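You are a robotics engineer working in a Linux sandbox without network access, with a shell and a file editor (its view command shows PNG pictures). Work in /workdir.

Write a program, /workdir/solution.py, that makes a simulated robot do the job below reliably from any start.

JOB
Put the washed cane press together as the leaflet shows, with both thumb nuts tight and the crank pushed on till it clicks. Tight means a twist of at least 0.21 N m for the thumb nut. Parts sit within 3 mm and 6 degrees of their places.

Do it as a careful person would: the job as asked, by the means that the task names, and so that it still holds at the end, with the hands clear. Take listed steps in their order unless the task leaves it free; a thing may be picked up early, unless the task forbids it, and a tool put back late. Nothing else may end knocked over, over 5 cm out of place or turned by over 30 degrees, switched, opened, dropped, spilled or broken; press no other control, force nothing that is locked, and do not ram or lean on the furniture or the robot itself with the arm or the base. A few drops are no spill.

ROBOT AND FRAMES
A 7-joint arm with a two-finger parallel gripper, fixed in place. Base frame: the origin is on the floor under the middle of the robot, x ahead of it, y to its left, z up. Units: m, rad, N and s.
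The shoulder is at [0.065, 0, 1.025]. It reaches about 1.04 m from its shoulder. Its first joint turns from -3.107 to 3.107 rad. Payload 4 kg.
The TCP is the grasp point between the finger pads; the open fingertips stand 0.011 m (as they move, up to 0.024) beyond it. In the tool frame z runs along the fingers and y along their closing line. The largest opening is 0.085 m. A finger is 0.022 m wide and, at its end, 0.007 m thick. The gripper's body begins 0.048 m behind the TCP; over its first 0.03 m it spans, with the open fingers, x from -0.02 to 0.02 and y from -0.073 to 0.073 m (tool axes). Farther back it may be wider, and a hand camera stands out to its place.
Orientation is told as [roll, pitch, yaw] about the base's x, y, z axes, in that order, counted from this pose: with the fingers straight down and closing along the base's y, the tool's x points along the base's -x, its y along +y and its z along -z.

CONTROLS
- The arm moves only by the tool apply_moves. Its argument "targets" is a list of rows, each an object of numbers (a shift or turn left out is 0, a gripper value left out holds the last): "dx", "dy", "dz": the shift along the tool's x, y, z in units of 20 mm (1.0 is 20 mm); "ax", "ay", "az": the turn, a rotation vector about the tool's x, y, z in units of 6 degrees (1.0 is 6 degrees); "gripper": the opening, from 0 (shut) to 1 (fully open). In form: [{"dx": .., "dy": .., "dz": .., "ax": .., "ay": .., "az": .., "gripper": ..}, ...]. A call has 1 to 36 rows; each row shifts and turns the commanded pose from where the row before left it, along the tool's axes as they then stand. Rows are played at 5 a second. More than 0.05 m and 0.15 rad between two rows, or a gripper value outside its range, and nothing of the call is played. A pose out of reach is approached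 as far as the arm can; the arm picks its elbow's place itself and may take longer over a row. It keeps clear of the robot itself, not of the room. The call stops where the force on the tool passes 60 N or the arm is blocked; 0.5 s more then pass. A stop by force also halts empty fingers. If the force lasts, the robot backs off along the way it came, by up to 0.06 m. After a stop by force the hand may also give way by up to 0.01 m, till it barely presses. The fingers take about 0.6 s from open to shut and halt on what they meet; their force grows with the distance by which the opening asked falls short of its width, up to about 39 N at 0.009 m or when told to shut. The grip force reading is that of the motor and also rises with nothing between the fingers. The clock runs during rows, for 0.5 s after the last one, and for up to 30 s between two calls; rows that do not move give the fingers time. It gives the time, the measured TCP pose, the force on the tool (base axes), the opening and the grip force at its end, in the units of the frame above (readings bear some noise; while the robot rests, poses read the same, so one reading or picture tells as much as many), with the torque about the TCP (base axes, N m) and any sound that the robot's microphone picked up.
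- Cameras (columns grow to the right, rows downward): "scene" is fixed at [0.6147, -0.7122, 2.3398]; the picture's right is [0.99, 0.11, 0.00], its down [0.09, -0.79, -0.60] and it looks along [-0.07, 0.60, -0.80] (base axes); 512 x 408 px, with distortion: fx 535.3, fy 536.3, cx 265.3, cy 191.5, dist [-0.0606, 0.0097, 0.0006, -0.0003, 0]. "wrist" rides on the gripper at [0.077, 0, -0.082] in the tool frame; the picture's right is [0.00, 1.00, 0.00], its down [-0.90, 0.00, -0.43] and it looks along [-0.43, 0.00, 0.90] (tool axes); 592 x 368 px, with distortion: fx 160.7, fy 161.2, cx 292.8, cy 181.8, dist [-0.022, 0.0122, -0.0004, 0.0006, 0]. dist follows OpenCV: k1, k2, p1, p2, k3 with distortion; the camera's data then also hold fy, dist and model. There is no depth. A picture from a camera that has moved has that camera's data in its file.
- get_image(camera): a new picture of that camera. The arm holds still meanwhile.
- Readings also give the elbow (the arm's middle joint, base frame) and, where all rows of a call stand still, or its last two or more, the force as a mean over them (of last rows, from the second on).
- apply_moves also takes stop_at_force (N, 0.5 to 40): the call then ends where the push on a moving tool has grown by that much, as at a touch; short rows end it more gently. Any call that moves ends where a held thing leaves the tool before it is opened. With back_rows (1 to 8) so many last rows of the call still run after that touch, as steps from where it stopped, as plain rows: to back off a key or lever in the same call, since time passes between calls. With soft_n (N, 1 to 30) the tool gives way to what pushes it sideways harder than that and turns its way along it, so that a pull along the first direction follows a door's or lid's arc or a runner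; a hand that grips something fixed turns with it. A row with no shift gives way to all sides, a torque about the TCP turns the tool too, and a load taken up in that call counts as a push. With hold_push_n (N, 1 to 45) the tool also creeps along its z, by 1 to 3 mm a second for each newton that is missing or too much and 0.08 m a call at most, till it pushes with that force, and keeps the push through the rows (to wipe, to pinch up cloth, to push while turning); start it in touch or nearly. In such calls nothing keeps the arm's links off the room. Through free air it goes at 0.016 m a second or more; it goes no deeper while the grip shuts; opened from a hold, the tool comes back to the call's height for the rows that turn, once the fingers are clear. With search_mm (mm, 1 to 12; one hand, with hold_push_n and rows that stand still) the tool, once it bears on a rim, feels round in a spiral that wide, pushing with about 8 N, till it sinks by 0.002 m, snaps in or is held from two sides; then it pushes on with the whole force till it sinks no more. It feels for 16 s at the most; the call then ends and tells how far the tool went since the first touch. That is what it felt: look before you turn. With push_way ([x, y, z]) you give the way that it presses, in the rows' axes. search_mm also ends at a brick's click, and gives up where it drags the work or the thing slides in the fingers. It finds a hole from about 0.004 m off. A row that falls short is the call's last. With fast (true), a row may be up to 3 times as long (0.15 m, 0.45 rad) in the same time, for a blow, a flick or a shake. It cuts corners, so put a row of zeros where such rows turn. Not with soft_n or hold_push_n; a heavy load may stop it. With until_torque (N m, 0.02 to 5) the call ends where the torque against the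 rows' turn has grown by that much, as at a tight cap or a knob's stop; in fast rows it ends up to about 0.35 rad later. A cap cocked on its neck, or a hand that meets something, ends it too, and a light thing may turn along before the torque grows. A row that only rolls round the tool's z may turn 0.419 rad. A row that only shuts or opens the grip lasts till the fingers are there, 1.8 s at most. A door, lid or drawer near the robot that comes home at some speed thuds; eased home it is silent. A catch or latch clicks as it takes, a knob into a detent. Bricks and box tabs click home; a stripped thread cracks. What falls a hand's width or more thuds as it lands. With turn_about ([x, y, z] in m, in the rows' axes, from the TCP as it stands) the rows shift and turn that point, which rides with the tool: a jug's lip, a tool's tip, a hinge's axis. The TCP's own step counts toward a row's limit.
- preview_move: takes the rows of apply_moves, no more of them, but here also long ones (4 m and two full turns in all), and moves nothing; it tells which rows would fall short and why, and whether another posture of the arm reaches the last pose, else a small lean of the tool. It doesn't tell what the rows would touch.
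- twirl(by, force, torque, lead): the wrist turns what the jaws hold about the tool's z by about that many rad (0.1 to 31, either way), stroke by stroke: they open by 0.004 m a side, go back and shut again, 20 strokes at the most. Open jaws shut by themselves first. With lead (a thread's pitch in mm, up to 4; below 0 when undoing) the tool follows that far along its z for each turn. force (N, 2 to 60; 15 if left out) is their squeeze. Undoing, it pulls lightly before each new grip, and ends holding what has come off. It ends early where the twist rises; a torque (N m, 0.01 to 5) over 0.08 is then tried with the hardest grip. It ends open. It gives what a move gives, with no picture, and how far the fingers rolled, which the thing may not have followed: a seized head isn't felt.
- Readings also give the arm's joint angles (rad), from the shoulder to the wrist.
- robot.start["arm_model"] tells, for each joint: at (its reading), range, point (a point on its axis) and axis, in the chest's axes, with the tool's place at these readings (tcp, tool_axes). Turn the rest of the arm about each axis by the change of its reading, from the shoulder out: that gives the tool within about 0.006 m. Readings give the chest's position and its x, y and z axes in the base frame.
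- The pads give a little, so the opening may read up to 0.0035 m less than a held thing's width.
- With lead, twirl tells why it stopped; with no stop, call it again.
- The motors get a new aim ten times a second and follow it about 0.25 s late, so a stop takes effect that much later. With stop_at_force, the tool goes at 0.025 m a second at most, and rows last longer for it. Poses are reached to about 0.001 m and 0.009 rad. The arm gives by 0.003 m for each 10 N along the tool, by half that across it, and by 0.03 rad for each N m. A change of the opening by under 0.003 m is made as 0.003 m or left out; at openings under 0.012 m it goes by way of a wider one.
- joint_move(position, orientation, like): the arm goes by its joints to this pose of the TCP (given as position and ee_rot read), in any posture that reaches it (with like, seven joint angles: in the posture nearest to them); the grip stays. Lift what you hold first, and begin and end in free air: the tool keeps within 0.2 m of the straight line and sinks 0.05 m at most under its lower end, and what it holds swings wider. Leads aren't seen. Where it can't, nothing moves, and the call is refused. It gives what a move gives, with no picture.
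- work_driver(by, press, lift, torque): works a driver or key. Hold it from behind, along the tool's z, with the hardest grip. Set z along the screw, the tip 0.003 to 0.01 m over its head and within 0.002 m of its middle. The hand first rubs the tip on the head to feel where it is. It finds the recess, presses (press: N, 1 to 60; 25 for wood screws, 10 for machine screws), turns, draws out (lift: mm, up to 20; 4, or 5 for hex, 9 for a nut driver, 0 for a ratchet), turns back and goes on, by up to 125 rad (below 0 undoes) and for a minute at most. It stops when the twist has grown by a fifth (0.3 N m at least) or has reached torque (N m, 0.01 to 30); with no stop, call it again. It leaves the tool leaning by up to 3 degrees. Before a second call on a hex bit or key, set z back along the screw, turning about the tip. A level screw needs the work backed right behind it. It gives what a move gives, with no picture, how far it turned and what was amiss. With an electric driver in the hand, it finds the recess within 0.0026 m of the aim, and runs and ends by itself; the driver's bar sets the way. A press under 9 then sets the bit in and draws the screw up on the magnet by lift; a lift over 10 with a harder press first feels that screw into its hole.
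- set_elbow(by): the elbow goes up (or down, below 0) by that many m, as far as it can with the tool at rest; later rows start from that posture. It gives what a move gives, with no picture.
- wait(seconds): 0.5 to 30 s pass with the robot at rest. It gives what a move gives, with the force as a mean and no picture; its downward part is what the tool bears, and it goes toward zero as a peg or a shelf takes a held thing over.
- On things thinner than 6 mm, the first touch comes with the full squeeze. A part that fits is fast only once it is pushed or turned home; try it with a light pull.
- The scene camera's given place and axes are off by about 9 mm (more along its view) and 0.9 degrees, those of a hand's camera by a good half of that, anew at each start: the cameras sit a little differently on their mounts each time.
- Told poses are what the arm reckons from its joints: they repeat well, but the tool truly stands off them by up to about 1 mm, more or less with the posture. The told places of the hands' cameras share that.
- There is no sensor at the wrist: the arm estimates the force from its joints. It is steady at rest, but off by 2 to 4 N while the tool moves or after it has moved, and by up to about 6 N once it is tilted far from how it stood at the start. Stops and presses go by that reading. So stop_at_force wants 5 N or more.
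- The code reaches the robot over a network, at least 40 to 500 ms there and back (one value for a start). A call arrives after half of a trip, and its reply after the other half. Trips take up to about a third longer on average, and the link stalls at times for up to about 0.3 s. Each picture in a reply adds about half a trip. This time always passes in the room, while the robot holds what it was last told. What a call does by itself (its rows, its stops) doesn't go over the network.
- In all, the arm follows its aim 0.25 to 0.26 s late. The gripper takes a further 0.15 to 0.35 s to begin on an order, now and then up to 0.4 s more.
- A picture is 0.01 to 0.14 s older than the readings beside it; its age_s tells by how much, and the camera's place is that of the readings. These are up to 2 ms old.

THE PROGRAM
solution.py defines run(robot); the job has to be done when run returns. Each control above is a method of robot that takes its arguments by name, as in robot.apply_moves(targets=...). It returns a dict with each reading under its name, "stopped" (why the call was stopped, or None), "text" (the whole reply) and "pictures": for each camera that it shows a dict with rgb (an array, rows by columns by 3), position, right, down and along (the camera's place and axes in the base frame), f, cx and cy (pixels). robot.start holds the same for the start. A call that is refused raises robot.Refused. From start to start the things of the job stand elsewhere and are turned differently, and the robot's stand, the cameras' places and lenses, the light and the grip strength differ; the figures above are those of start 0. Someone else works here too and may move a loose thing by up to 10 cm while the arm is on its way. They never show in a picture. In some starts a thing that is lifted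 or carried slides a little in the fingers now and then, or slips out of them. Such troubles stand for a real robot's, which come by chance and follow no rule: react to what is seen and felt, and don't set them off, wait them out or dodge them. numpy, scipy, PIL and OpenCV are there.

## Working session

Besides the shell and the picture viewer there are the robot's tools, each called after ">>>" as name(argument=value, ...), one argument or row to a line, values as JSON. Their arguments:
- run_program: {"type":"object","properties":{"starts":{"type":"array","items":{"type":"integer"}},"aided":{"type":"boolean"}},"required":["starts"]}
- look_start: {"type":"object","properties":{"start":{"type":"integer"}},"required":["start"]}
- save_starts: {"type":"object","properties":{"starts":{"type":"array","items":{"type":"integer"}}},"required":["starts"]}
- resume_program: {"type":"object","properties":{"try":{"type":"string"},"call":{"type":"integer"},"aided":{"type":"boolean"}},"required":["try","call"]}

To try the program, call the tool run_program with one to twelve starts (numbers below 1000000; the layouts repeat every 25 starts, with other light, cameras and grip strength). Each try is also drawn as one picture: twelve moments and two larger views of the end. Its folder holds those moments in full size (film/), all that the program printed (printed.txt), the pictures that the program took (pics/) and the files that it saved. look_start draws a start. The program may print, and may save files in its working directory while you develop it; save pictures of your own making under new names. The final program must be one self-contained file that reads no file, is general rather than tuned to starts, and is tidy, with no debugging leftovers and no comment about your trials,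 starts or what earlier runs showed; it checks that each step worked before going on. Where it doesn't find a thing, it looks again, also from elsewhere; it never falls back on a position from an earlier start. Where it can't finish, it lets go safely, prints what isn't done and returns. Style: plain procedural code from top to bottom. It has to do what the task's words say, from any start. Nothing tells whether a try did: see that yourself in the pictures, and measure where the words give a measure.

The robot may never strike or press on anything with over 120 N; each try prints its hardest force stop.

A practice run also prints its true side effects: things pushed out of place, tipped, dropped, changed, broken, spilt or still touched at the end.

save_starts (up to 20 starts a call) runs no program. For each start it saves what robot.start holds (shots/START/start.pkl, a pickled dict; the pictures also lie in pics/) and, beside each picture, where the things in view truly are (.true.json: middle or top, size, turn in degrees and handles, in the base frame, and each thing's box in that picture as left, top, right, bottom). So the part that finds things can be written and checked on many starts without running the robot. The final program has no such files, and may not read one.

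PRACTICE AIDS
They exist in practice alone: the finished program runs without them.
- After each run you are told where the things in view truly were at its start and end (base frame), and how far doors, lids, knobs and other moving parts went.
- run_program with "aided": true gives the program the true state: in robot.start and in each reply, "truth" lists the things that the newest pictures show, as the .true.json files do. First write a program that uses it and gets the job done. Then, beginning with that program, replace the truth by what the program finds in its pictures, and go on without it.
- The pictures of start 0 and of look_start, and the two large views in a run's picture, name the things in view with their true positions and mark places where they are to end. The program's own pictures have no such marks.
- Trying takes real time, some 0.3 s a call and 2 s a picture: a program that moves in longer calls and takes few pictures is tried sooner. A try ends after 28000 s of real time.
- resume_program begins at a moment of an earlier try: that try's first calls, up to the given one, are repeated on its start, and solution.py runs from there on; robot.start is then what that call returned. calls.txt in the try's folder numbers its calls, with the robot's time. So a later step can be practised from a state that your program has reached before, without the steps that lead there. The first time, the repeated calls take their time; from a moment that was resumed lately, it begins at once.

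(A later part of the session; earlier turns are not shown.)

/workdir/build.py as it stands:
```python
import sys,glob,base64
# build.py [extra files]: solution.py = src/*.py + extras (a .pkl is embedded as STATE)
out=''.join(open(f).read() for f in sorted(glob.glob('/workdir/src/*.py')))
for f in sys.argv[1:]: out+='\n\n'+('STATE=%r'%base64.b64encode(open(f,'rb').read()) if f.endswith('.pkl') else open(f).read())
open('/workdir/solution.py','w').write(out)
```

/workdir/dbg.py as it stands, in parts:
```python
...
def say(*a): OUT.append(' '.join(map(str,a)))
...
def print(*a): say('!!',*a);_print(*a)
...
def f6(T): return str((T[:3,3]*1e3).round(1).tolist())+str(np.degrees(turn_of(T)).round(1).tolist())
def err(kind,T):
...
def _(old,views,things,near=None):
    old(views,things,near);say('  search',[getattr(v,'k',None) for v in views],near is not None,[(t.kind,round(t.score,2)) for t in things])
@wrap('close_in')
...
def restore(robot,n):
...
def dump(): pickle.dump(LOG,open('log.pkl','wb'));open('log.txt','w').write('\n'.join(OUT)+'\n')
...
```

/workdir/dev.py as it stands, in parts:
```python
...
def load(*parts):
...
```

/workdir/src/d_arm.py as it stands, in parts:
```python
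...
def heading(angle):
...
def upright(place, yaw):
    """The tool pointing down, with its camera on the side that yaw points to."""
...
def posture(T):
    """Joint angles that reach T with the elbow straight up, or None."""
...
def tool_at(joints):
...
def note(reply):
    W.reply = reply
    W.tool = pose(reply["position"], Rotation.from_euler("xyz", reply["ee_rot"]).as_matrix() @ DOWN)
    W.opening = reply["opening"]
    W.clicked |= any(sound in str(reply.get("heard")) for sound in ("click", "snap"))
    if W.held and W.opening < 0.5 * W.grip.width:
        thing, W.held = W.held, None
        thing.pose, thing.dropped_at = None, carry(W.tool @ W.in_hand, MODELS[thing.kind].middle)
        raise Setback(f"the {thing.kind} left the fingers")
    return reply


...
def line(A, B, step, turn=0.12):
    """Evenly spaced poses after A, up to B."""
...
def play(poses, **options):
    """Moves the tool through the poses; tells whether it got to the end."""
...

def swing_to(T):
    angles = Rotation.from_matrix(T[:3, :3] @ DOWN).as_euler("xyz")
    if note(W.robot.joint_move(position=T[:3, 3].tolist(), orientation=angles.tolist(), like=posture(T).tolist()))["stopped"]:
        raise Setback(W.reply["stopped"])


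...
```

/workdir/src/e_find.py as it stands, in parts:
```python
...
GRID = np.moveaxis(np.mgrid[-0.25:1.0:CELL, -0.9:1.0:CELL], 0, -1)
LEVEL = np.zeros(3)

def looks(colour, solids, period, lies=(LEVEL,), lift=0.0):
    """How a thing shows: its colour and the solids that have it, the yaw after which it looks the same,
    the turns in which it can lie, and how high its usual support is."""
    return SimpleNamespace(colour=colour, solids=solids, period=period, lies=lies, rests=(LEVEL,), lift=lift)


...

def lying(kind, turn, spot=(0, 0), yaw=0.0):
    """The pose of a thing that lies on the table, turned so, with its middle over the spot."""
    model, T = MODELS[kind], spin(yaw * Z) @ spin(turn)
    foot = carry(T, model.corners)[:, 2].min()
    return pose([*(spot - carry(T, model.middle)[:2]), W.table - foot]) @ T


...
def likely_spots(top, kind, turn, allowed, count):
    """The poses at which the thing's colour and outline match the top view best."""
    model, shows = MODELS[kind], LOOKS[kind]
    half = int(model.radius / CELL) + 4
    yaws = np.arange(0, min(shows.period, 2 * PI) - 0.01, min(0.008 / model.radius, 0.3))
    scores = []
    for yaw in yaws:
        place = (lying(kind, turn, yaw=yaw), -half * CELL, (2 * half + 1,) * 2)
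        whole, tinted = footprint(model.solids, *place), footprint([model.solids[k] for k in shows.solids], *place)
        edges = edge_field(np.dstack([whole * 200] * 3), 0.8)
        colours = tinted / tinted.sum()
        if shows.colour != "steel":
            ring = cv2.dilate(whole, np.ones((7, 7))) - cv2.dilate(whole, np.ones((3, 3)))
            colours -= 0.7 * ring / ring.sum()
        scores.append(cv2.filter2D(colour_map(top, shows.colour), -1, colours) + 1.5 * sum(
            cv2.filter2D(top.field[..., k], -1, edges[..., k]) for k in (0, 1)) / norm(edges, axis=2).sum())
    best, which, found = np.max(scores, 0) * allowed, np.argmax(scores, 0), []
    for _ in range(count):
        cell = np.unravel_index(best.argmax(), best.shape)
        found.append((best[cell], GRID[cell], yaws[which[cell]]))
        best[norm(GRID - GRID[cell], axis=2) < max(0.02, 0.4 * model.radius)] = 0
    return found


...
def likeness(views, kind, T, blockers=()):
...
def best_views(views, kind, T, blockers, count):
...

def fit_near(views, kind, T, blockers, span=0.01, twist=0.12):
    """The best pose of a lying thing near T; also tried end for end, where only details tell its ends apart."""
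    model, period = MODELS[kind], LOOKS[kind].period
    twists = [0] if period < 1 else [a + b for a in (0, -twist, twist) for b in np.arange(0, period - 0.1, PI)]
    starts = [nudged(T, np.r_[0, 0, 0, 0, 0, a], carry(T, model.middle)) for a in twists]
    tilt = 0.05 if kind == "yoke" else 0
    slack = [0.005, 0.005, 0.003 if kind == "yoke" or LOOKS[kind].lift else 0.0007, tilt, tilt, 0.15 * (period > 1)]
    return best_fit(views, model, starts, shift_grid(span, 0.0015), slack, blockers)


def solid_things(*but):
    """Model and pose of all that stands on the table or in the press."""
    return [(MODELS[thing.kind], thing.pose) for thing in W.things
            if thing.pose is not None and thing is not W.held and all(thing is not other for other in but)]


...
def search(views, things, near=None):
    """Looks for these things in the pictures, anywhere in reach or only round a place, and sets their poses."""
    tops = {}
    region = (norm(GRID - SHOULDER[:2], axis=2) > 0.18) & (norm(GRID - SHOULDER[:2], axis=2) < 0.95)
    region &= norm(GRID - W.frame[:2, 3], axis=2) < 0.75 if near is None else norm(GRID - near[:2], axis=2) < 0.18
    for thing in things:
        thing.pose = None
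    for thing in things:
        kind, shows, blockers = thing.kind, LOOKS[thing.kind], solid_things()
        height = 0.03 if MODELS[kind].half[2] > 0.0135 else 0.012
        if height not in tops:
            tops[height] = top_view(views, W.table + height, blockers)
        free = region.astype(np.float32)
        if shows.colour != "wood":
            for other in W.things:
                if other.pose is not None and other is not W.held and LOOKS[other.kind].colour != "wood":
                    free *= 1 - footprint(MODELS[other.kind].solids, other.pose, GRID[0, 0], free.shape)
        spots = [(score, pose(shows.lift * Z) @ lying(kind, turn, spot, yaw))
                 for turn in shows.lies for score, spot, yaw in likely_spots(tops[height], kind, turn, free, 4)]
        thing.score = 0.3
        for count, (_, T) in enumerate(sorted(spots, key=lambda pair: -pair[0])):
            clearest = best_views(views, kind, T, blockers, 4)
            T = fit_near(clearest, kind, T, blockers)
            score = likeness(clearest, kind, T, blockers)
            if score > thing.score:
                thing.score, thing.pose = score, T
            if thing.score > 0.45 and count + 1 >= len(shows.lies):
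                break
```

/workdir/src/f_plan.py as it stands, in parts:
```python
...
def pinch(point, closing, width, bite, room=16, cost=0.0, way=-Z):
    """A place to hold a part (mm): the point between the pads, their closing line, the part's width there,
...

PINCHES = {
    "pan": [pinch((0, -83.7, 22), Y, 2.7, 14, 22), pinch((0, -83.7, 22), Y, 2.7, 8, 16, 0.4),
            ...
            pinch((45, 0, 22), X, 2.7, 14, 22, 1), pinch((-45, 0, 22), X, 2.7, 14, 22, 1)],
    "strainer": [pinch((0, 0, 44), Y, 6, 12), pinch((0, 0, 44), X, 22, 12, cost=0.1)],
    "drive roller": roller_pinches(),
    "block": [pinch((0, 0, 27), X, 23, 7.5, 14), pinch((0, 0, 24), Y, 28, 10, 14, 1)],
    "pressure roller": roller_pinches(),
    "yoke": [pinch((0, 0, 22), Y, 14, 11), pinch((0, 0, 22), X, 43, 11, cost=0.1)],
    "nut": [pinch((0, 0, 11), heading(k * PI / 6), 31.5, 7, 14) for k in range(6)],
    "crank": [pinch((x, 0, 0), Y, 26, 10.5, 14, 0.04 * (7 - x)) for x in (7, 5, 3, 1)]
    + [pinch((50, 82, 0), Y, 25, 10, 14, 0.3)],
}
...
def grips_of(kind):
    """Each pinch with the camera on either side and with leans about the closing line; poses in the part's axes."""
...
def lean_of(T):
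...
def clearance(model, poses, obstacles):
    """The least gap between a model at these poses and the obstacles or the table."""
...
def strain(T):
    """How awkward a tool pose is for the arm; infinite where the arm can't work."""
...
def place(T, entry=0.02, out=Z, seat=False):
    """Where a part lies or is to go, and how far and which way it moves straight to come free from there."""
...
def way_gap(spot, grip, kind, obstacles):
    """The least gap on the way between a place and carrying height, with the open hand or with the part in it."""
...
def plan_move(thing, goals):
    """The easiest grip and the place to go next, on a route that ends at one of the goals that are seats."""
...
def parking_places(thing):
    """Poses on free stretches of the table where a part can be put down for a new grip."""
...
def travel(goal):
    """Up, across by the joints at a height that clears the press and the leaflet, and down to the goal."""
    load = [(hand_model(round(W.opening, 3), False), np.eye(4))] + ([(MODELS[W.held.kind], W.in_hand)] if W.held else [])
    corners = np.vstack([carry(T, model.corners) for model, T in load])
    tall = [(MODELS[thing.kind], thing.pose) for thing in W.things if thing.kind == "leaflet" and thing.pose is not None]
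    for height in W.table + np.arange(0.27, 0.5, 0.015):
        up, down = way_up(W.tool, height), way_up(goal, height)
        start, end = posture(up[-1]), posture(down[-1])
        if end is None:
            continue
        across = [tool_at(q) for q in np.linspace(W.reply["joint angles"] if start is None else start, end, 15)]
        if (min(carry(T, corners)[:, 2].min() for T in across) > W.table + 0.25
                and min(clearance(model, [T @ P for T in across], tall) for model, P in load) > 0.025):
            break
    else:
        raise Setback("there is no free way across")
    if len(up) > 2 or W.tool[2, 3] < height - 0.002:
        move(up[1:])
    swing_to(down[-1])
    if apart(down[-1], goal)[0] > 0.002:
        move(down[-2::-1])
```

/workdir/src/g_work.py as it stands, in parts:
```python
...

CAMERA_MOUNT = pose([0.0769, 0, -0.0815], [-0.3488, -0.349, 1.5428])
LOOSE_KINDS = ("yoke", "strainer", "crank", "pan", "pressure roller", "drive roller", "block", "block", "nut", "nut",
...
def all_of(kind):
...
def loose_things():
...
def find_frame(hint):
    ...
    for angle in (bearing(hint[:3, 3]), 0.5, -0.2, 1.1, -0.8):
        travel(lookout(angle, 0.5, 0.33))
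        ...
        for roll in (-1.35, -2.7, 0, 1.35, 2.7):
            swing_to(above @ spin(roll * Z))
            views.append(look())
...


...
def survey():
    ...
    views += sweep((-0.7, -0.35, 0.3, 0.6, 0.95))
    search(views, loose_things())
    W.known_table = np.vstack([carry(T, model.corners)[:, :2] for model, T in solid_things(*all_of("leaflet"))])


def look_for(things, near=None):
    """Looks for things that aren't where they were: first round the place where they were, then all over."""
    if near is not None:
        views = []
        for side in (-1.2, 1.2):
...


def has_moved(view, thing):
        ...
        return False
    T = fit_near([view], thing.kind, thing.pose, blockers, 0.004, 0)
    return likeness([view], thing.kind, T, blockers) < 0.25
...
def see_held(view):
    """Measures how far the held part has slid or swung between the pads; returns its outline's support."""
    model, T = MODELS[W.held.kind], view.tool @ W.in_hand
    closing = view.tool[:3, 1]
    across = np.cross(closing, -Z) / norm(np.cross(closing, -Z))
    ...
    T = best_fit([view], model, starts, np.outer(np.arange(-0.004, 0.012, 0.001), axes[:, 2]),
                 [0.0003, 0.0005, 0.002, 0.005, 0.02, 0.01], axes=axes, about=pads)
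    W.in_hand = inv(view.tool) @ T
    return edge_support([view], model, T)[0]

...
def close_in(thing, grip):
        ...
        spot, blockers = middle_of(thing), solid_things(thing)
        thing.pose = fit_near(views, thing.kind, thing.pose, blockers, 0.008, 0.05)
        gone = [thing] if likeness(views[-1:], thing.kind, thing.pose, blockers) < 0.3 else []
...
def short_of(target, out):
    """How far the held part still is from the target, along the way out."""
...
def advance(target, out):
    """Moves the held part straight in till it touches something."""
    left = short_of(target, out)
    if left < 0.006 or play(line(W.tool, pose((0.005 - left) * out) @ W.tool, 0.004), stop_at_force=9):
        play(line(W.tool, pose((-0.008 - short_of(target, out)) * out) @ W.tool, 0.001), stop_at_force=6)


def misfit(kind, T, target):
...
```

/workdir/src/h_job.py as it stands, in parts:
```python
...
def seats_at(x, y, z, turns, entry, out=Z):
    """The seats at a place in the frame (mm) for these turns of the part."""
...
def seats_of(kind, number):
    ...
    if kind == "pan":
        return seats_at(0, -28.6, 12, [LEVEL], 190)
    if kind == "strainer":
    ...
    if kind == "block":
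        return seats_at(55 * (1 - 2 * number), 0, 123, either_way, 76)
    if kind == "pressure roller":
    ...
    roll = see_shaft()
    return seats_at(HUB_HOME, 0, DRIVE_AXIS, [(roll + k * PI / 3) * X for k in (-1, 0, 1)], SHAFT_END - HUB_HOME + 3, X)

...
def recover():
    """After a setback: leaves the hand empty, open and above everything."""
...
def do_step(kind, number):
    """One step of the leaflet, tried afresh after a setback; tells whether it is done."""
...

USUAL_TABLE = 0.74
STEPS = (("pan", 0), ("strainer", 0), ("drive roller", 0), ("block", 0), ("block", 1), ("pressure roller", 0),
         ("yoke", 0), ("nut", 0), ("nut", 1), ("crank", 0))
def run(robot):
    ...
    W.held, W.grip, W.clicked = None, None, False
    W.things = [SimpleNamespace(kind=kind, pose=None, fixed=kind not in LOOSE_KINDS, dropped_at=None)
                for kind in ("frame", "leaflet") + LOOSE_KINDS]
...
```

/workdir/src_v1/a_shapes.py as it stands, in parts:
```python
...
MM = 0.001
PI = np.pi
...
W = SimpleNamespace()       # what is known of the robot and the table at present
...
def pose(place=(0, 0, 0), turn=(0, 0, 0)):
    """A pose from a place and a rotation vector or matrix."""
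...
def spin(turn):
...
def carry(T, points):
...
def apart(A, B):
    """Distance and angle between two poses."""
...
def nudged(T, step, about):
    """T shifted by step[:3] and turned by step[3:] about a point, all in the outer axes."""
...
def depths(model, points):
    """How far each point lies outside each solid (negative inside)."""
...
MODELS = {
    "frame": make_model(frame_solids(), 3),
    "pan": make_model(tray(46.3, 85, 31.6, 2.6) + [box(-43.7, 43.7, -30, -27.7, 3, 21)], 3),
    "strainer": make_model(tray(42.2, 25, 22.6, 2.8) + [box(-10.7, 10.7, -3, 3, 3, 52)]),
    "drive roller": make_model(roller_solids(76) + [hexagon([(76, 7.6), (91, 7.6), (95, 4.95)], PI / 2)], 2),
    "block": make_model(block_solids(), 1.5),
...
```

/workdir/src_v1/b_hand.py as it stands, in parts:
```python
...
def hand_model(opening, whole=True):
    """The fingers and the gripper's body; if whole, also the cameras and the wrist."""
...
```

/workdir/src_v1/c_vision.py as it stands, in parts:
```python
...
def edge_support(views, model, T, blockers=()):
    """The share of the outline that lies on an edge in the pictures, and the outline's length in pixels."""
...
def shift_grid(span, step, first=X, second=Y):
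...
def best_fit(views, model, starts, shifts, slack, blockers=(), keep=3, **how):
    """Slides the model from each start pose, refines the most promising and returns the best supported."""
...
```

View /workdir/start0/pics/000_scene.png

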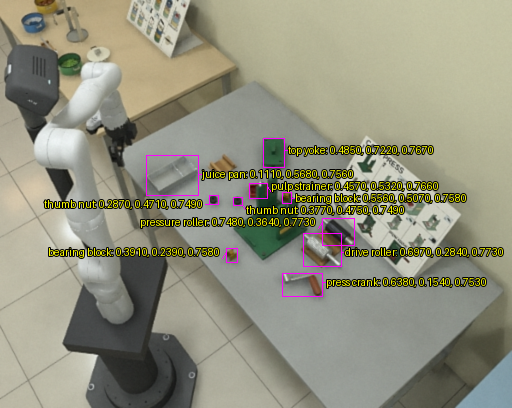

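```bash
cd /workdir; cp -r src src_v2; python - <<'E'
import re
def sub(f,a,b,n=1):
    s=open(f).read();assert s.count(a)>=1,(f,a);open(f,'w').write(s.replace(a,b) if n==0 else s.replace(a,b,n))
f='src/e_find.py'
s=open(f).read()
i,j=s.index('def looks('),s.index('def lying(')
s=s[:i]+'''def looks(colour, solids, falls=(), lies=(LEVEL,), lift=0.0):
    """How a thing shows: its colour and the solids that have it, the turns in which it may lie after a fall,
    those in which it is laid out, and how high its usual support is."""
    return SimpleNamespace(colour=colour, solids=solids, lies=lies, rests=(*lies, *falls), lift=lift)


LOOKS = {
    "yoke": looks("green", [0], lies=(LEVEL, 0.55 * X, -0.55 * X)),
    "strainer": looks("red", [0, 1, 2, 3, 4], (PI / 2 * X, PI / 2 * Y)),
    "crank": looks("brown", [2], (PI * X,)),
    "pan": looks("steel", [0]),
    "pressure roller": looks("black", [0], lift=0.009),
    "drive roller": looks("steel", [0], lift=0.009),
    "block": looks("brass", [0, 1, 2], (PI / 2 * X, PI / 2 * Y)),
    "nut": looks("black", [0], (PI * X, PI / 2 * X)),
    "cradle": looks("wood", [0]),
    "yoke rest": looks("wood", [0]),
    "frame": looks("green", [0]),
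    "leaflet": looks("steel", [0]),
}


def yawed(model, T, angle):
    return nudged(T, np.r_[0, 0, 0, 0, 0, angle], carry(T, model.middle))


def period_of(model, T):
    """The yaw after which a thing that lies so looks the same again; zero if it is round."""
    for angle, period in ((0.5, 0), (PI, PI)):
        if depths(model, carry(inv(T) @ yawed(model, T, angle), model.corners)).min(1).max() < 0.003:
            return period
    return 2 * PI


'''+s[j:]
s=s.replace("yaws = np.arange(0, min(shows.period, 2 * PI) - 0.01, min(0.008 / model.radius, 0.3))","yaws = np.arange(0, max(period_of(model, spin(turn)) - 0.01, 0.01), min(0.008 / model.radius, 0.3))")
s=s.replace("found.append((best[cell], GRID[cell], yaws[which[cell]]))","found.append(lying(kind, turn, GRID[cell], yaws[which[cell]]))")
i,j=s.index('def fit_near('),s.index('def solid_things(')
s=s[:i]+'''def fit_near(views, thing, T, blockers, span=0.01, twist=0.12):
    """The best pose of a lying thing near T; also tried end for end, where only details tell its ends apart."""
    model = MODELS[thing.kind]
    period = period_of(model, T)
    starts = [yawed(model, T, a + b) for a in {0, -twist, twist} for b in np.arange(0, period - 0.1, PI)] or [T]
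    tilt = 0.05 if thing.strayed or thing.kind == "yoke" else 0
    rise = 0.005 if thing.strayed else 0.003 if tilt or LOOKS[thing.kind].lift else 0.0007
    return best_fit(views, model, starts, shift_grid(span, 0.0015), [0.005, 0.005, rise, tilt, tilt, 0.15 * (period > 0)], blockers)


'''+s[j:]
i=s.index("        spots = [(score, pose(shows.lift")
s=s[:i]+'''        spots = [likely_spots(tops[height], kind, turn, free, 4) for turn in (shows.rests if thing.strayed else shows.lies)]
        thing.score = 0.3
        for rank in zip(*spots):
            for T, lift in product(rank, (0, 0.01) if thing.strayed else (shows.lift,)):
                clearest = best_views(views, kind, T, blockers, 4)
                T = fit_near(clearest, thing, pose(lift * Z) @ T, blockers)
                score = likeness(clearest, kind, T, blockers)
                if score > thing.score:
                    thing.score, thing.pose = score, T
            if thing.score > 0.45:
                break
'''
open(f,'w').write(s)

f='src/f_plan.py'
sub(f,'''PINCHES = {''','''def from_both_ends(pinches, middle):
    """The pinches, and the same from the other side of the level plane at this height (mm)."""
    return pinches + [SimpleNamespace(**{**vars(spot), "point": spot.point + 2 * (middle * MM - spot.point[2]) * Z, "way": Z})
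                      for spot in pinches]


PINCHES = {''')
sub(f,'''"block": [pinch((0, 0, 27), X, 23, 7.5, 14), pinch((0, 0, 24), Y, 28, 10, 14, 1)],''','''"block": from_both_ends([pinch((0, 0, 27), X, 23, 7.5, 14), pinch((0, 0, 24), Y, 28, 8, 14, 1)], 18.5),''')
sub(f,'''"nut": [pinch((0, 0, 11), heading(k * PI / 6), 31.5, 7, 14) for k in range(6)],''','''"nut": from_both_ends([pinch((0, 0, 11), heading(k * PI / 6), 31.5, 7, 14) for k in range(6)], 9.5),''')
sub(f,'''"crank": [pinch((x, 0, 0), Y, 26, 10.5, 14, 0.04 * (7 - x)) for x in (7, 5, 3, 1)]
    + [pinch((50, 82, 0), Y, 25, 10, 14, 0.3)],''','''"crank": from_both_ends([pinch((x, 0, 0), Y, 26, 10.5, 14, 0.04 * (7 - x)) for x in (7, 5, 3, 1)]
                            + [pinch((50, 82, 0), Y, 25, 10, 14, 0.3)], 0),''')
sub(f,'''        across = [tool_at(q) for q in np.linspace(W.reply["joint angles"] if start is None else start, end, 15)]''','''        start = np.array(W.reply["joint angles"]) if start is None else start
        across = [tool_at(q) for q in np.linspace(start, end, 15)]''')
sub(f,'''    swing_to(down[-1])
''','''    for joints in np.linspace(start, end, 2 + int(abs(end[0] - start[0]) / 1.1))[1:-1]:
        swing_to(tool_at(joints), joints)
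    swing_to(down[-1], end)
''')
f='src/d_arm.py'
sub(f,'def swing_to(T):','def swing_to(T, joints):')
sub(f,'like=posture(T).tolist()','like=joints.tolist()')
sub(f,"thing.pose, thing.dropped_at = None, carry(W.tool @ W.in_hand, MODELS[thing.kind].middle)","thing.pose, thing.dropped_at = None, carry(W.tool @ W.in_hand, MODELS[thing.kind].middle)")
f='src/g_work.py'
sub(f,'''CAMERA_MOUNT = pose''','''USUAL_TABLE = 0.74
CAMERA_MOUNT = pose''')
sub(f,'''            swing_to(above @ spin(roll * Z))''','''            swing_to(above @ spin(roll * Z), posture(above) - roll * np.eye(7)[6])''')
sub(f,'''    search(views, loose_things())
''','''    search(views, loose_things())
    cradle, rollers = all_of("cradle")[0], all_of("drive roller") + all_of("pressure roller")
    if cradle.pose is None and all(roller.pose is not None for roller in rollers):      # it lies hidden under them
        cradle.pose = pose([*(rollers[0].pose + rollers[1].pose)[:2, 3] / 2, W.table], rollers[0].pose[:3, :3])
''')
sub(f,'''    if near is not None:
        views = []''','''    for thing in things:
        thing.strayed = True
    if near is not None:
        views = []''')
sub(f,"T = fit_near([view], thing.kind, thing.pose, blockers, 0.004, 0)","T = fit_near([view], thing, thing.pose, blockers, 0.004, 0)")
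sub(f,"thing.pose = fit_near(views, thing.kind, thing.pose, blockers, 0.008, 0.05)","thing.pose = fit_near(views, thing, thing.pose, blockers, 0.008, 0.05)")
sub(f,'''    model, T = MODELS[W.held.kind], view.tool @ W.in_hand
''','''    model, T, blockers = MODELS[W.held.kind], view.tool @ W.in_hand, solid_things()
''')
sub(f,'''0.005, 0.02, 0.01], axes=axes, about=pads)
    W.in_hand = inv(view.tool) @ T
    return edge_support([view], model, T)[0]''','''0.005, 0.02, 0.01], blockers, axes=axes, about=pads)
    support, length = edge_support([view], model, T, blockers)
    if support > 0.3 and length > 50:
        W.in_hand = inv(view.tool) @ T
    return support''')
sub(f,'''    left = short_of(target, out)
    if left < 0.006 or play(line(W.tool, pose((0.005 - left) * out) @ W.tool, 0.004), stop_at_force=9):
        play(line(W.tool, pose((-0.008 - short_of(target, out)) * out) @ W.tool, 0.001), stop_at_force=6)''','''    left = short_of(target, out)
    home = pose(-left * out) @ W.tool
    legs = line(W.tool, pose(0.005 * out) @ home, 0.04) if left > 0.006 else []
    if all(play(line(W.tool, leg, 0.004), stop_at_force=9) for leg in legs):
        play(line(W.tool, pose(-0.008 * out) @ home, 0.001), stop_at_force=6)''')
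f='src/h_job.py'
sub(f,'USUAL_TABLE = 0.74\n','')
sub(f,'dropped_at=None)','strayed=False, dropped_at=None)')
sub(f,'seats_at(0, -28.6, 12,','seats_at(0, -29.6, 12,')
sub(f,'''        return seats_at(55 * (1 - 2 * number), 0, 123, either_way, 76)''','''        x = 55 * (1 - 2 * number)
        return seats_at(x, 0, 123, either_way, 76) + seats_at(x, 0, 160, (PI * X, PI * Y), 76)''')
sub(f,'for k in (-1, 0, 1)]','for k in range(6)]')
E
cat > t27.py <<'E'
from dev import *
W.table=.74
for k,l in LOOKS.items():
    print(k,[round(period_of(MODELS[k],spin(t)),2) for t in l.rests])
T=upright([.5,.2,1.04],.38)
print(posture(T).round(2),posture(T@spin(1.35*Z)).round(2))
E
python t27.py; grep -n "pan" runs/018_start0/log.txt runs/010_start1/log.txt | head; cat runs/018_start0/printed.txt | tail
```

```text
yoke [3.14, 6.28, 6.28]
strainer [3.14, 6.28, 6.28]
crank [6.28, 6.28]
pan [3.14]
pressure roller [3.14]
drive roller [6.28]
block [3.14, 3.14, 3.14]
nut [0, 0, 6.28]
cradle [3.14]
yoke rest [3.14]
frame [6.28]
leaflet [6.28]
[ 0.43  0.43  0.    1.33 -0.    1.38 -0.05] [ 0.43  0.43  0.    1.33 -0.    1.38 -1.4 ]
runs/018_start0/log.txt:1:  search [1, 2, 3, 4, 5, 6, 7, 8, 9, 10] False [('yoke', np.float64(0.69)), ('strainer', np.float64(0.59)), ('crank', np.float64(0.68)), ('pan', np.float64(0.59)), ('pressure roller', np.float64(0.59)), ('drive roller', np.float64(0.57)), ('block', np.float64(0.52)), ('block', np.float64(0.51)), ('nut', np.float64(0.6)), ('nut', np.float64(0.67)), ('cradle', np.float64(0.63)), ('yoke rest', np.float64(0.72))]
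runs/018_start0/log.txt:2:== pan 33 t 71.1
runs/018_start0/log.txt:3:  plan pan ([0.0, -84.0, 22.0], [0.0, 1.0, 0.0], 'lean 0/0', True, '[-0.0, -28.6, 12.0][-0.0, -0.0, 0.0]')
Setback: the block doesn't go into its place
Setback: it found no way there; nothing moved
Setback: it found no way there; nothing moved
Setback: it found no way there; nothing moved
Setback: it found no way there; nothing moved
Setback: it found no way there; nothing moved
Not done: block, pressure roller, yoke, nut, nut, crankgrep: runs/010_start1/log.txt: No such file or directory
```

```bash
cd /workdir; sed -i 's/carry(inv(T) @ yawed(model, T, angle), model.corners)/carry(inv(T) @ yawed(model, T, angle), model.points[::3])/' src/e_find.py; python t27.py; sed -i "s/(t.kind,round(t.score,2))/(t.kind[:6],float(round(t.score,2)))/" dbg.py
cat > ex12.py <<'E'
def run(robot):
  try:
    restore(robot,289)
    for t in W.things: t.strayed=False
    W.held=None
    b=[t for t in all_of('block') if not t.fixed][0]
    b.pose=None
    look_for([b],W.tool[:3,3]);say(b.pose is not None and f6(b.pose),err('block',b.pose))
    left=list(STEPS[4:])
    while left and do_step(*left[0]): left.pop(0)
    recover();print(left)
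  finally: dump()
E
sed -n 275,295p runs/018_start0/calls.txt | cut -c1-200; python build.py runs/018_start0/state_186.pkl dbg.py ex12.py
```

```text
yoke [3.14, 6.28, 6.28]
strainer [3.14, 6.28, 6.28]
crank [6.28, 6.28]
pan [6.28]
pressure roller [3.14]
drive roller [6.28]
block [3.14, 3.14, 3.14]
nut [0, 0, 6.28]
cradle [3.14]
yoke rest [3.14]
frame [6.28]
leaflet [6.28]
[ 0.43  0.43  0.    1.33 -0.    1.38 -0.05] [ 0.43  0.43  0.    1.33 -0.    1.38 -1.4 ]
275 412.4 s apply_moves
276 414.1 s apply_moves
277 416.4 s apply_moves
278 417.5 s wait
279 417.5 s get_image
280 419.4 s apply_moves
281 421.8 s apply_moves
282 423.5 s joint_move
283 425.0 s apply_moves
284 426.4 s apply_moves
285 427.4 s wait
286 427.5 s get_image
287 429.5 s apply_moves
288 430.5 s wait
289 430.6 s get_image
290 432.9 s apply_moves
291 436.9 s joint_move
292 437.7 s apply_moves
293 438.7 s wait
294 438.8 s get_image
295 439.6 s apply_moves
```

>>> resume_program(
  try="018_start0",
  call=289,
  aided=true,
)

```text
start 0: the program ran to its end; ended at 461 s after 17 calls; force stops 0; side effects: none; picture: runs/019_start0/film.png
truly, at the start (base frame, m): juice pan middle [0.111, 0.568, 0.756], turned 135.0 degrees; pulp strainer middle [0.457, 0.532, 0.766], turned 12.0 degrees; drive roller middle [0.697, 0.284, 0.773], turned 107.0 degrees; bearing block middle [0.556, 0.507, 0.758], turned -104.0 degrees; bearing block middle [0.391, 0.239, 0.758], turned 133.0 degrees; pressure roller middle [0.748, 0.364, 0.773], turned 58.0 degrees; top yoke middle [0.485, 0.722, 0.767], turned 95.0 degrees; thumb nut middle [0.377, 0.475, 0.749], turned 8.0 degrees; thumb nut middle [0.287, 0.471, 0.749], turned 112.0 degrees; press crank middle [0.638, 0.154, 0.753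], turned 22.0 degrees
truly, at the end (base frame, m): juice pan middle [0.509, 0.366, 0.768], turned -45.0 degrees; pulp strainer middle [0.47, 0.326, 0.782], turned -45.0 degrees; drive roller middle [0.539, 0.379, 0.855], turned 45.0 degrees; bearing block middle [0.569, 0.35, 0.881], turned -45.0 degrees; bearing block middle [0.275, 0.288, 0.754], turned 154.0 degrees; pressure roller middle [0.747, 0.362, 0.773], turned 52.0 degrees; top yoke middle [0.485, 0.722, 0.767], turned 95.0 degrees; thumb nut middle [0.377, 0.475, 0.749], turned 8.0 degrees; thumb nut middle [0.287, 0.471, 0.749], turned 112.0 degrees; press crank middle [0.638, 0.154, 0.753], turned 22.0 degrees
Setback: there is no grip on the block as it lies
Setback: there is no grip on the block as it lies
Setback: there is no grip on the block as it lies
Setback: there is no grip on the block as it lies
Setback: there is no grip on the block as it lies
Setback: there is no grip on the block as it lies
[('block', 1), ('pressure roller', 0), ('yoke', 0), ('nut', 0), ('nut', 1), ('crank', 0)]
```

```bash
cd /workdir; cat runs/019_start0/log.txt; python show.py 019 400 2 0:40:block 1:40:block
```

```text
  search [0, 1] True [('block', 0.39)]
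[267.1, 271.9, 753.5][24.8, 112.8, 112.7] err[-0.3, 0.5, -0.4] tilt 90
== block 299 t 448.9
  plan block None
  plan block None
!! Setback: there is no grip on the block as it lies
  plan block None
  plan block None
!! Setback: there is no grip on the block as it lies
  plan block None
  plan block None
!! Setback: there is no grip on the block as it lies
  plan block None
  plan block None
!! Setback: there is no grip on the block as it lies
  plan block None
  plan block None
!! Setback: there is no grip on the block as it lies
  plan block None
  plan block None
!! Setback: there is no grip on the block as it lies
!! [('block', 1), ('pressure roller', 0), ('yoke', 0), ('nut', 0), ('nut', 1), ('crank', 0)]
```

View /workdir/v/g1.png

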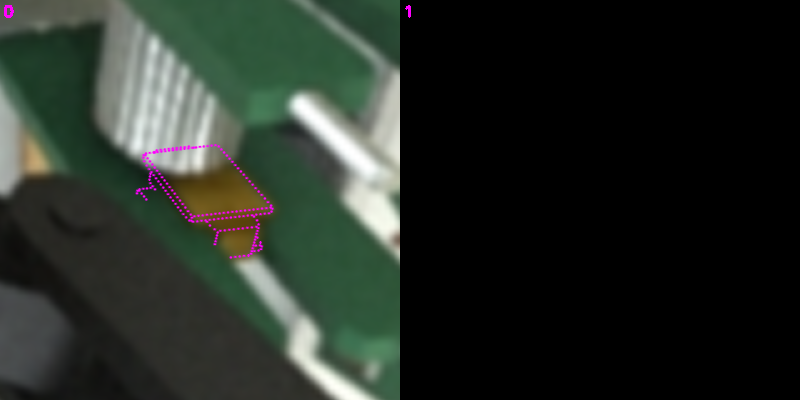

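```bash
cd /workdir; cat > t28.py <<'E'
from dev import *
vars(W).update(pickle.load(open('runs/019_start0/state_299.pkl','rb')))
b=[t for t in all_of('block') if not t.fixed][0]
print(b.pose.round(3))
obs=solid_things(b)
for g in grips_of('block'):
    T=b.pose@g.pose
    s=strain(T)
    if s<np.inf or lean_of(T)<1.05:
        print(g.point,g.closing,round(np.degrees(lean_of(T))),s,way_gap(place(b.pose),g,'block',obs),clearance(hand_model(g.opening),[T],[]))
E
python t28.py
```

```text
[[-0.902 -0.014  0.432  0.267]
 [ 0.432  0.004  0.902  0.272]
 [-0.014  1.     0.003  0.754]
 [ 0.     0.     0.     1.   ]]
[0.    0.    0.027] [1. 0. 0.] 42 inf -1 0.009561733268090842
[0.    0.    0.027] [1. 0. 0.] 48 inf -1 0.007775440245290531
[0.    0.    0.027] [1. 0. 0.] 54 inf -1 0.006317998577034632
[0.    0.    0.027] [1. 0. 0.] 60 inf -1 0.005172145228863332
[0.    0.    0.027] [1. 0. 0.] 42 1.2436300998193595 -1 0.009561733268090842
[0.    0.    0.027] [1. 0. 0.] 48 1.5540559964249687 -1 0.007775440245290531
[0.    0.    0.027] [1. 0. 0.] 54 1.8704800036229297 -1 -0.004640600065035307
[0.    0.    0.027] [1. 0. 0.] 60 inf -1 -0.019902021354442967
[0.   0.   0.01] [1. 0. 0.] 60 inf -1 -0.02069678639345507
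[0.   0.   0.01] [1. 0. 0.] 54 inf -1 -0.005455960089281732
[0.   0.   0.01] [1. 0. 0.] 48 inf -1 0.007685229177114115
[0.   0.   0.01] [1. 0. 0.] 42 inf -1 0.009463209177011931
[0.   0.   0.01] [1. 0. 0.] 60 inf -1 0.005101246059305507
[0.   0.   0.01] [1. 0. 0.] 54 inf -1 0.006237029568678885
[0.   0.   0.01] [1. 0. 0.] 48 inf -1 0.007685229177114115
[0.   0.   0.01] [1. 0. 0.] 42 inf -1 0.009463209177011931
```

```bash
cd /workdir; python - <<'E'
def sub(f,a,b,n=1):
    s=open(f).read();assert s.count(a)>=1,(f,a);open(f,'w').write(s.replace(a,b,n))
f='src/f_plan.py'
sub(f,'''PINCHES = {''','''def from_the_side(point, closing, width, bite):
    """Pinches for a part that has tipped over."""
    return [pinch(point, closing, width, bite, 14, 0.5, side * np.cross(closing, Z)) for side in (1, -1)]


PINCHES = {''')
sub(f,'''pinch((0, 0, 44), X, 22, 12, cost=0.1)],''','''pinch((0, 0, 44), X, 22, 12, cost=0.1)]
    + from_the_side((0, 0, 40), X, 22, 10) + from_the_side((0, 0, 40), Y, 6, 10),''')
sub(f,'''Y, 28, 8, 14, 1)], 18.5),''','''Y, 28, 8, 14, 1)], 18.5)
    + from_the_side((0, 0, 18.5), X, 23, 8) + from_the_side((0, 0, 18.5), Y, 28, 8),''')
sub(f,'''for k in range(6)], 9.5),''','''for k in range(6)], 9.5)
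    + from_the_side((0, 0, 11), X, 31.5, 9),''')
E
cat > t28.py <<'E'
from dev import *
vars(W).update(pickle.load(open('runs/019_start0/state_299.pkl','rb')))
b=[t for t in all_of('block') if not t.fixed][0]
t0=time.time();r=plan_move(b,seats_of('block',1)+parking_places(b));print(r,time.time()-t0)
E
python t28.py;python build.py runs/018_start0/state_186.pkl dbg.py ex12.py
```

```text
(namespace(point=array([0.    , 0.    , 0.0185]), closing=array([1., 0., 0.]), width=0.023, bite=0.008, opening=0.037, cost=0.5, way=array([ 0., -1.,  0.]), pose=array([[-0.        , -1.        ,  0.        ,  0.        ],
       [ 0.        , -0.        , -1.        ,  0.01621728],
       [ 1.        , -0.        ,  0.        ,  0.0185    ],
       [ 0.        ,  0.        ,  0.        ,  1.        ]])), namespace(pose=array([[ 2.22044605e-16, -2.22044605e-16,  1.00000000e+00,
         2.71500000e-01],
       [ 1.00000000e+00,  4.93038066e-32, -2.22044605e-16,
         3.60000000e-01],
       [ 0.00000000e+00,  1.00000000e+00,  2.22044605e-16,
         7.53989969e-01],
       [ 0.00000000e+00,  0.00000000e+00,  0.00000000e+00,
         1.00000000e+00]]), entry=0.02, out=array([0., 0., 1.]), seat=False)) 0.4947476387023926
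```

>>> resume_program(
  try="018_start0",
  call=289,
  aided=true,
)

```text
start 0: the program ran to its end; ended at 1382 s after 419 calls; force stops 0; side effects: none; picture: runs/020_start0/film.png
truly, at the start (base frame, m): juice pan middle [0.111, 0.568, 0.756], turned 135.0 degrees; pulp strainer middle [0.457, 0.532, 0.766], turned 12.0 degrees; drive roller middle [0.697, 0.284, 0.773], turned 107.0 degrees; bearing block middle [0.556, 0.507, 0.758], turned -104.0 degrees; bearing block middle [0.391, 0.239, 0.758], turned 133.0 degrees; pressure roller middle [0.748, 0.364, 0.773], turned 58.0 degrees; top yoke middle [0.485, 0.722, 0.767], turned 95.0 degrees; thumb nut middle [0.377, 0.475, 0.749], turned 8.0 degrees; thumb nut middle [0.287, 0.471, 0.749], turned 112.0 degrees; press crank middle [0.638, 0.154, 0.753], turned 22.0 degrees
truly, at the end (base frame, m): juice pan middle [0.509, 0.366, 0.768], turned -45.0 degrees; pulp strainer middle [0.47, 0.326, 0.782], turned -45.0 degrees; drive roller middle [0.539, 0.379, 0.855], turned -135.0 degrees; bearing block middle [0.569, 0.35, 0.881], turned -45.0 degrees; pressure roller middle [0.53, 0.389, 0.908], turned -135.0 degrees; top yoke middle [0.531, 0.388, 0.945], turned -45.0 degrees; thumb nut middle [0.589, 0.37, 0.955], turned -26.0 degrees; thumb nut middle [0.472, 0.408, 0.955], turned 82.0 degrees; press crank middle [0.621, 0.302, 0.814], turned 45.0 degrees; roller cradle middle [0.716, 0.326, 0.749], turned -41.0 degrees; leaflet middle [0.92, 0.423, 0.873], turned -47.0 degrees
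Setback: the yoke left the fingers
Setback: the crank doesn't go onto the shaft
[]
```

```bash
cd /workdir; cat runs/020_start0/log.txt | cut -c1-260
```

```text
  search [0, 1] True [('block', 0.39)]
[267.0, 271.7, 753.5][25.6, 112.2, 112.5] err[-0.1, 0.4, -0.4] tilt 90
== block 299 t 448.7
  plan block None
  plan block ([0.0, 0.0, 18.0], [1.0, 0.0, 0.0], 'lean 1/0', False, '[-162.8, -203.7, 13.9][41.7, 100.9, 101.0]')
  close_in[2..3] True err[0.3, -0.5, -1.4] tilt 90
  held[4] #314 0.63 moved [0.0, -0.1, -0.9] [0.0, -0.0, -0.1] open 23.2 err[-0.0, -0.5, -0.5] tilt 90
  held[5] #319 0.68 moved [-0.0, 0.1, 2.4] [0.0, -0.5, -0.0] open 22.8 err[-0.1, -0.7, -1.2] tilt 91
  held[6] #322 0.69 moved [-0.0, -0.0, 0.0] [0.0, -0.4, -0.0] open 22.8 err[-0.1, -0.1, -0.3] tilt 90
  #325 apply_moves {'stop_at_force': 6} stopped in row 10: the force on the tool changed by as much as was ask [0.5, -0.9, 2.2] {}
  held[7] #327 0.70 moved [-0.0, -0.0, 0.1] [0.0, -0.3, 0.0] open 22.8 err[-0.6, -0.2, -0.8] tilt 90
  put [0.2, -0.7, 0.4][0.2, 0.1, 0.0]
  plan block ([0.0, 0.0, 10.0], [1.0, 0.0, 0.0], 'lean 42/48', True, '[-55.0, 0.0, 160.0][180.0, 0.0, 0.0]')
  close_in[8..9] True err[0.7, 1.3, -0.6] tilt 90
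  held[10] #346 0.65 moved [-1.3, 0.0, -0.7] [0.0, -3.4, 0.0] open 23.2 err[0.8, 1.6, 0.7] tilt 90
  held[11] #351 0.68 moved [0.1, -0.0, 1.3] [0.0, 3.7, -0.0] open 22.8 err[0.6, 0.9, -2.3] tilt 177
  held[12] #356 0.67 moved [0.1, 0.0, -0.0] [0.0, -0.0, -0.0] open 22.8 err[0.8, -0.1, -2.1] tilt 180
  #360 apply_moves {'stop_at_force': 6} stopped in row 12: the force on the tool changed by as much as was ask [2.3, 2.4, 0.3] {}
  held[13] #362 0.52 moved [0.7, -0.1, 2.2] [-0.0, 7.4, 0.0] open 22.8 err[0.4, 3.1, -2.7] tilt 179
  held[14] #365 0.62 moved [0.7, 0.0, -0.6] [0.0, -0.1, -0.0] open 22.8 err[-0.1, 2.2, -2.8] tilt 179
  held[15] #369 0.63 moved [-0.6, 0.0, 0.6] [-0.0, -0.1, 0.0] open 22.8 err[0.4, 2.3, -3.3] tilt 173
  #371 apply_moves {'stop_at_force': 9} stopped in row 10: the force on the tool changed by as much as was ask [1.3, -0.6, -0.4] {}
  #372 apply_moves {'hold_push_n': 8, 'search_mm': 4} stopped in row 3: it sank and bears again, or is held from two sides;  [1.3, -1.1, 0.3] {'the tool went since the first touch': [-0.0011, -0.0012, -0.0581]}
  #373 apply_moves {'stop_at_force': 6} stopped in row 4: the force on the tool changed by as much as was aske [1.6, -1.1, 1.0] {}
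  held[16] #375 0.61 moved [-0.1, -0.0, 0.0] [-0.0, -0.0, 0.0] open 22.8 err[-0.0, 1.8, -3.7] tilt 178
  held[17] #378 0.62 moved [0.3, 0.1, 1.3] [0.0, 3.5, -0.0] open 22.8 err[0.3, 2.1, -4.6] tilt 178
  held[18] #383 0.65 moved [-0.2, -0.0, -1.8] [0.0, -3.2, -0.0] open 22.8 err[0.9, 0.8, -4.2] tilt 172
  #387 apply_moves {'stop_at_force': 6} stopped in row 5: the force on the tool changed by as much as was aske [4.0, 2.4, -1.5] {}
  held[19] #389 0.61 moved [-0.9, -0.1, 0.5] [0.0, -0.6, -0.0] open 22.8 err[0.5, 0.7, -4.8] tilt 178
  put [-0.8, -1.0, 0.2][-0.7, -0.0, -0.1]
  seated[20] True 0.45 [-1.2, -0.7, 0.2][-0.6, 0.1, -0.1] err[0.0, 0.5, 0.2] tilt 180
== pressure roller 393 t 599.5
  plan pressure roller ([0.0, 0.0, 0.0], [0.0, 1.0, -0.2], 'lean 13/6', True, '[0.0, 0.0, 168.0][0.0, 18.0, 179.1]')
  close_in[21..22] True err[0.3, 0.7, -0.6] tilt 90
  held[23] #410 0.59 moved [-0.1, 0.0, 0.0] [-0.0, -1.5, 0.3] open 47.5 err[0.3, 0.3, -0.7] tilt 90
  held[24] #415 0.55 moved [0.2, -0.1, -0.7] [0.0, 1.2, -0.1] open 47.5 err[0.2, -0.2, 0.2] tilt 88
  held[25] #420 0.56 moved [0.1, -0.0, -0.2] [0.0, 0.4, 0.0] open 47.5 err[-0.2, 0.1, 0.1] tilt 89
  #425 apply_moves {'stop_at_force': 6} stopped in row 10: the force on the tool changed by as much as was ask [0.4, -0.5, -3.2] {}
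  held[26] #427 0.52 moved [0.0, 0.2, -0.2] [-0.0, 0.2, 0.1] open 47.5 err[-0.4, 0.2, 0.6] tilt 90
  put [-0.2, -0.1, 0.1][0.1, 0.0, -0.1]
  seated[27] True 0.46 [-0.2, -0.2, -0.2][0.1, 0.2, -0.3] err[0.3, 1.0, 0.3] tilt 90
== yoke 431 t 645.6
  plan yoke ([0.0, 0.0, 22.0], [0.0, 1.0, 0.0], 'lean 30/30', True, '[-0.0, 0.0, 198.5][-0.0, -0.0, 0.0]')
  close_in[28..29] True err[0.5, 0.2, -0.1] tilt 0
  #447 apply_moves {} stopped in row 5: the held thing left the tool; the commanded pose is  [1.1, -1.3, -0.1] {}
!! Setback: the yoke left the fingers
  search [30, 31] True [('yoke', 0.67)]
  plan yoke ([0.0, 0.0, 22.0], [0.0, 1.0, 0.0], 'lean 30/30', True, '[-0.0, 0.0, 198.5][-0.0, -0.0, 0.0]')
  close_in[32..33] True err[-0.1, -0.0, -0.8] tilt 0
  held[34] #475 0.78 moved [0.1, -0.1, 0.0] [0.1, 0.0, -0.1] open 14.1 err[-0.1, 0.0, -0.7] tilt 0
  held[35] #480 0.74 moved [-0.0, -0.0, 0.0] [0.0, -0.0, -0.0] open 14.1 err[0.4, -0.4, -1.3] tilt 0
  held[36] #483 0.68 moved [0.1, 0.1, -0.1] [0.0, -0.0, -0.1] open 14.1 err[0.6, -0.1, -1.0] tilt 1
  #488 apply_moves {'stop_at_force': 6} stopped in row 10: the force on the tool changed by as much as was ask [0.9, -0.1, -0.4] {}
  held[37] #490 0.70 moved [-0.1, 0.0, 0.0] [0.0, -0.1, -0.0] open 14.1 err[0.8, -0.0, -1.1] tilt 0
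  put [0.5, 0.1, 0.3][-0.1, 0.3, -0.1]
  seated[38] True 0.69 [0.7, 0.4, 0.4][-0.2, 0.2, -0.2] err[1.0, 0.3, -1.0] tilt 0
== nut 494 t 749.6
  plan nut ([0.0, 0.0, 11.0], [-0.9, 0.5, 0.0], 'lean 0/0', True, '[55.0, 28.0, 213.0][-0.0, 0.0, 30.0]')
  close_in[39..40] True err[0.1, 0.4, 0.2] tilt 0
  held[41] #513 0.61 moved [-0.0, 0.0, -0.2] [-0.0, -0.0, -0.0] open 31.5 err[0.3, 0.2, -0.2] tilt 0
  held[42] #518 0.63 moved [-0.0, -0.0, -0.0] [0.0, -0.1, -0.0] open 31.5 err[0.0, -0.5, 0.3] tilt 0
  held[43] #523 0.58 moved [0.0, -0.0, 0.0] [0.0, 0.0, -0.0] open 31.5 err[-0.4, -0.1, -0.2] tilt 0
  #528 apply_moves {'stop_at_force': 6} stopped in row 11: the force on the tool changed by as much as was ask [1.6, 0.0, 2.5] {}
  held[44] #530 0.57 moved [0.0, -0.0, 0.0] [0.0, 0.0, -0.0] open 31.5 err[0.7, -0.2, 0.6] tilt 0
  put [-0.4, -0.1, 0.5][-0.0, 0.2, 0.4]
  #533 twirl {'by': 31, 'force': 15, 'torque': 0.32, 'lead': 1.25}  [0.0, 0.1, 0.3] {'fingers rolled': 15.708, 'strokes': 6}
  #534 twirl {'by': 31, 'force': 15, 'torque': 0.32, 'lead': 1.25}  [0.4, -0.7, 0.9] {'fingers rolled': 12.566, 'strokes': 5}
  #535 twirl {'by': 31, 'force': 15, 'torque': 0.32, 'lead': 1.25} the twist at the wrist rose to the torque asked for [0.5, 0.1, 1.0] {'fingers rolled': 9.46, 'strokes': 6}
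  seated[45] True 0.58 [-0.3, -0.3, 0.0][0.0, 0.2, 0.4] err[0.8, -0.3, 0.2] tilt 0
== nut 538 t 986.4
  plan nut ([0.0, 0.0, 11.0], [-0.9, 0.5, 0.0], 'lean 0/0', True, '[-55.0, -28.0, 213.0][-0.0, 0.0, 30.0]')
  close_in[46..47] True err[-0.1, -0.1, 0.0] tilt 0
  held[48] #557 0.61 moved [-0.0, 0.0, 0.1] [0.0, -0.1, -0.0] open 31.5 err[0.0, -0.4, 0.2] tilt 0
  held[49] #562 0.56 moved [-0.0, 0.0, 0.0] [0.0, -0.0, 0.0] open 31.5 err[-0.2, -0.4, -0.3] tilt 0
  held[50] #565 0.54 moved [-0.0, 0.0, 0.0] [0.0, -0.1, -0.0] open 31.5 err[-0.2, -0.2, 0.2] tilt 0
  #570 apply_moves {'stop_at_force': 6} stopped in row 11: the force on the tool changed by as much as was ask [-0.1, -0.4, 1.2] {}
  held[51] #572 0.48 moved [-0.0, -0.0, 0.2] [-0.0, -0.0, 0.0] open 31.5 err[0.3, -0.7, 0.0] tilt 0
  put [-0.1, -0.3, -0.2][-0.2, 0.1, -0.0]
  #575 twirl {'by': 31, 'force': 15, 'torque': 0.32, 'lead': 1.25}  [-0.1, -0.8, 0.7] {'fingers rolled': 15.708, 'strokes': 6}
  #576 twirl {'by': 31, 'force': 15, 'torque': 0.32, 'lead': 1.25}  [-0.4, 1.3, 0.8] {'fingers rolled': 12.392, 'strokes': 5}
  #577 twirl {'by': 31, 'force': 15, 'torque': 0.32, 'lead': 1.25} the twist at the wrist rose to the torque asked for [0.5, 1.4, 0.9] {'fingers rolled': 9.652, 'strokes': 6}
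  seated[52] True 0.72 [0.1, 0.0, -0.3][-0.2, 0.1, 0.0] err[0.3, -0.3, -0.1] tilt 0
== crank 580 t 1218.0
  shaft roll -22.9
  plan crank ([5.0, 0.0, 0.0], [0.0, 1.0, 0.0], 'lean 18/41', True, '[76.5, -0.0, 115.0][37.1, 0.0, 0.0]')
  close_in[55..56] True err[0.9, -0.0, -0.2] tilt 90
  held[57] #608 0.55 moved [-0.2, 0.5, -0.6] [-0.1, -0.0, 0.4] open 25.8 err[-0.1, -0.8, 0.8] tilt 90
  held[58] #613 0.20 moved [0.0, 0.0, 0.0] [0.0, -0.0, -0.0] open 25.1 err[8.3, -15.8, 22.8] tilt 109
  frame[58] [-1.5, -0.1, 0.3][0.0, 0.0, -0.0]
  held[59] #618 0.21 moved [0.0, 0.0, 0.0] [0.0, -0.0, -0.0] open 25.1 err[8.0, -15.8, 23.0] tilt 109
  #620 apply_moves {'hold_push_n': 8, 'search_mm': 4} stopped in row 3: it sank and bears again, or is held from two sides;  [1.5, -1.4, -1.1] {'the tool went since the first touch': [-0.0049, 0.0054, -0.0015]}
  held[60] #623 0.22 moved [0.0, 0.0, 0.0] [0.0, -0.0, -0.0] open 25.1 err[8.3, -16.1, 23.4] tilt 108
  held[61] #627 0.20 moved [0.0, 0.0, 0.0] [0.0, -0.0, -0.0] open 25.1 err[8.1, -15.9, 23.5] tilt 109
  #631 apply_moves {'hold_push_n': 8, 'search_mm': 4} stopped in row 3: it sank and bears again, or is held from two sides;  [2.6, -0.6, -3.4] {'the tool went since the first touch': [-0.0035, 0.0041, -0.0003]}
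  held[62] #634 0.21 moved [0.0, 0.0, 0.0] [0.0, -0.0, -0.0] open 25.1 err[7.1, -16.1, 23.8] tilt 108
  held[63] #639 0.20 moved [0.0, 0.0, 0.0] [0.0, -0.0, -0.0] open 25.1 err[8.0, -16.0, 23.2] tilt 109
  #643 apply_moves {'hold_push_n': 8, 'search_mm': 4} stopped in row 3: it sank and bears again, or is held from two sides;  [1.7, -2.3, -1.2] {'the tool went since the first touch': [-0.0041, 0.005, -0.0013]}
!! Setback: the crank doesn't go onto the shaft
  held[64] #649 0.13 moved [0.0, 0.0, 0.0] [0.0, -0.0, -0.0] open 24.7 err[-1.7, 2.0, 18.7] tilt 102
  held[65] #654 0.14 moved [0.0, 0.0, 0.0] [0.0, -0.0, -0.0] open 25.1 err[-0.6, 0.2, 13.2] tilt 94
  #659 apply_moves {'stop_at_force': 6} stopped in row 13: the force on the tool changed by as much as was ask [-0.5, 0.3, -0.6] {}
  held[66] #661 0.50 moved [-0.6, 0.0, -1.7] [-0.1, 2.1, 0.2] open 25.5 err[0.6, 0.8, -0.2] tilt 89
  put [-1.0, 0.2, -0.3][-0.6, -1.8, -0.2]
  shaft roll -22.5
  plan crank ([5.0, 0.0, 0.0], [0.0, 1.0, 0.0], 'lean 16/41', True, '[76.5, -0.0, 115.0][37.5, 0.0, 0.0]')
  close_in[69..70] True err[0.1, 1.0, 0.1] tilt 90
  held[71] #689 0.60 moved [-0.2, 0.1, -0.2] [0.0, -1.1, 0.0] open 25.8 err[0.6, 1.1, 0.6] tilt 90
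  held[72] #694 0.61 moved [0.0, 0.1, 0.0] [0.1, 0.1, 0.1] open 25.8 err[0.8, -0.1, -0.4] tilt 91
  frame[72] [-1.5, 0.0, 0.3][0.0, 0.0, -0.0]
  held[73] #698 0.58 moved [-0.0, -0.0, 0.0] [0.1, 0.1, 0.0] open 25.8 err[0.0, -0.7, 0.4] tilt 91
  frame[73] [-1.5, -0.2, 0.5][0.0, 0.0, -0.0]
  #702 apply_moves {'hold_push_n': 8, 'search_mm': 4} stopped in row 3: it sank and bears again, or is held from two sides;  [2.5, -2.2, -3.0] {'the tool went since the first touch': [-0.0008, 0.0007, -0.0004], 'heard': 'snap'}
  #703 apply_moves {'hold_push_n': 1}  [-0.7, -0.3, -2.9] {}
  crank[74] 1.2 [76.2, -0.4, 115.3][-85.9, 0.1, 0.0] err[0.1, -0.5, 0.6] tilt 90
!! []
```

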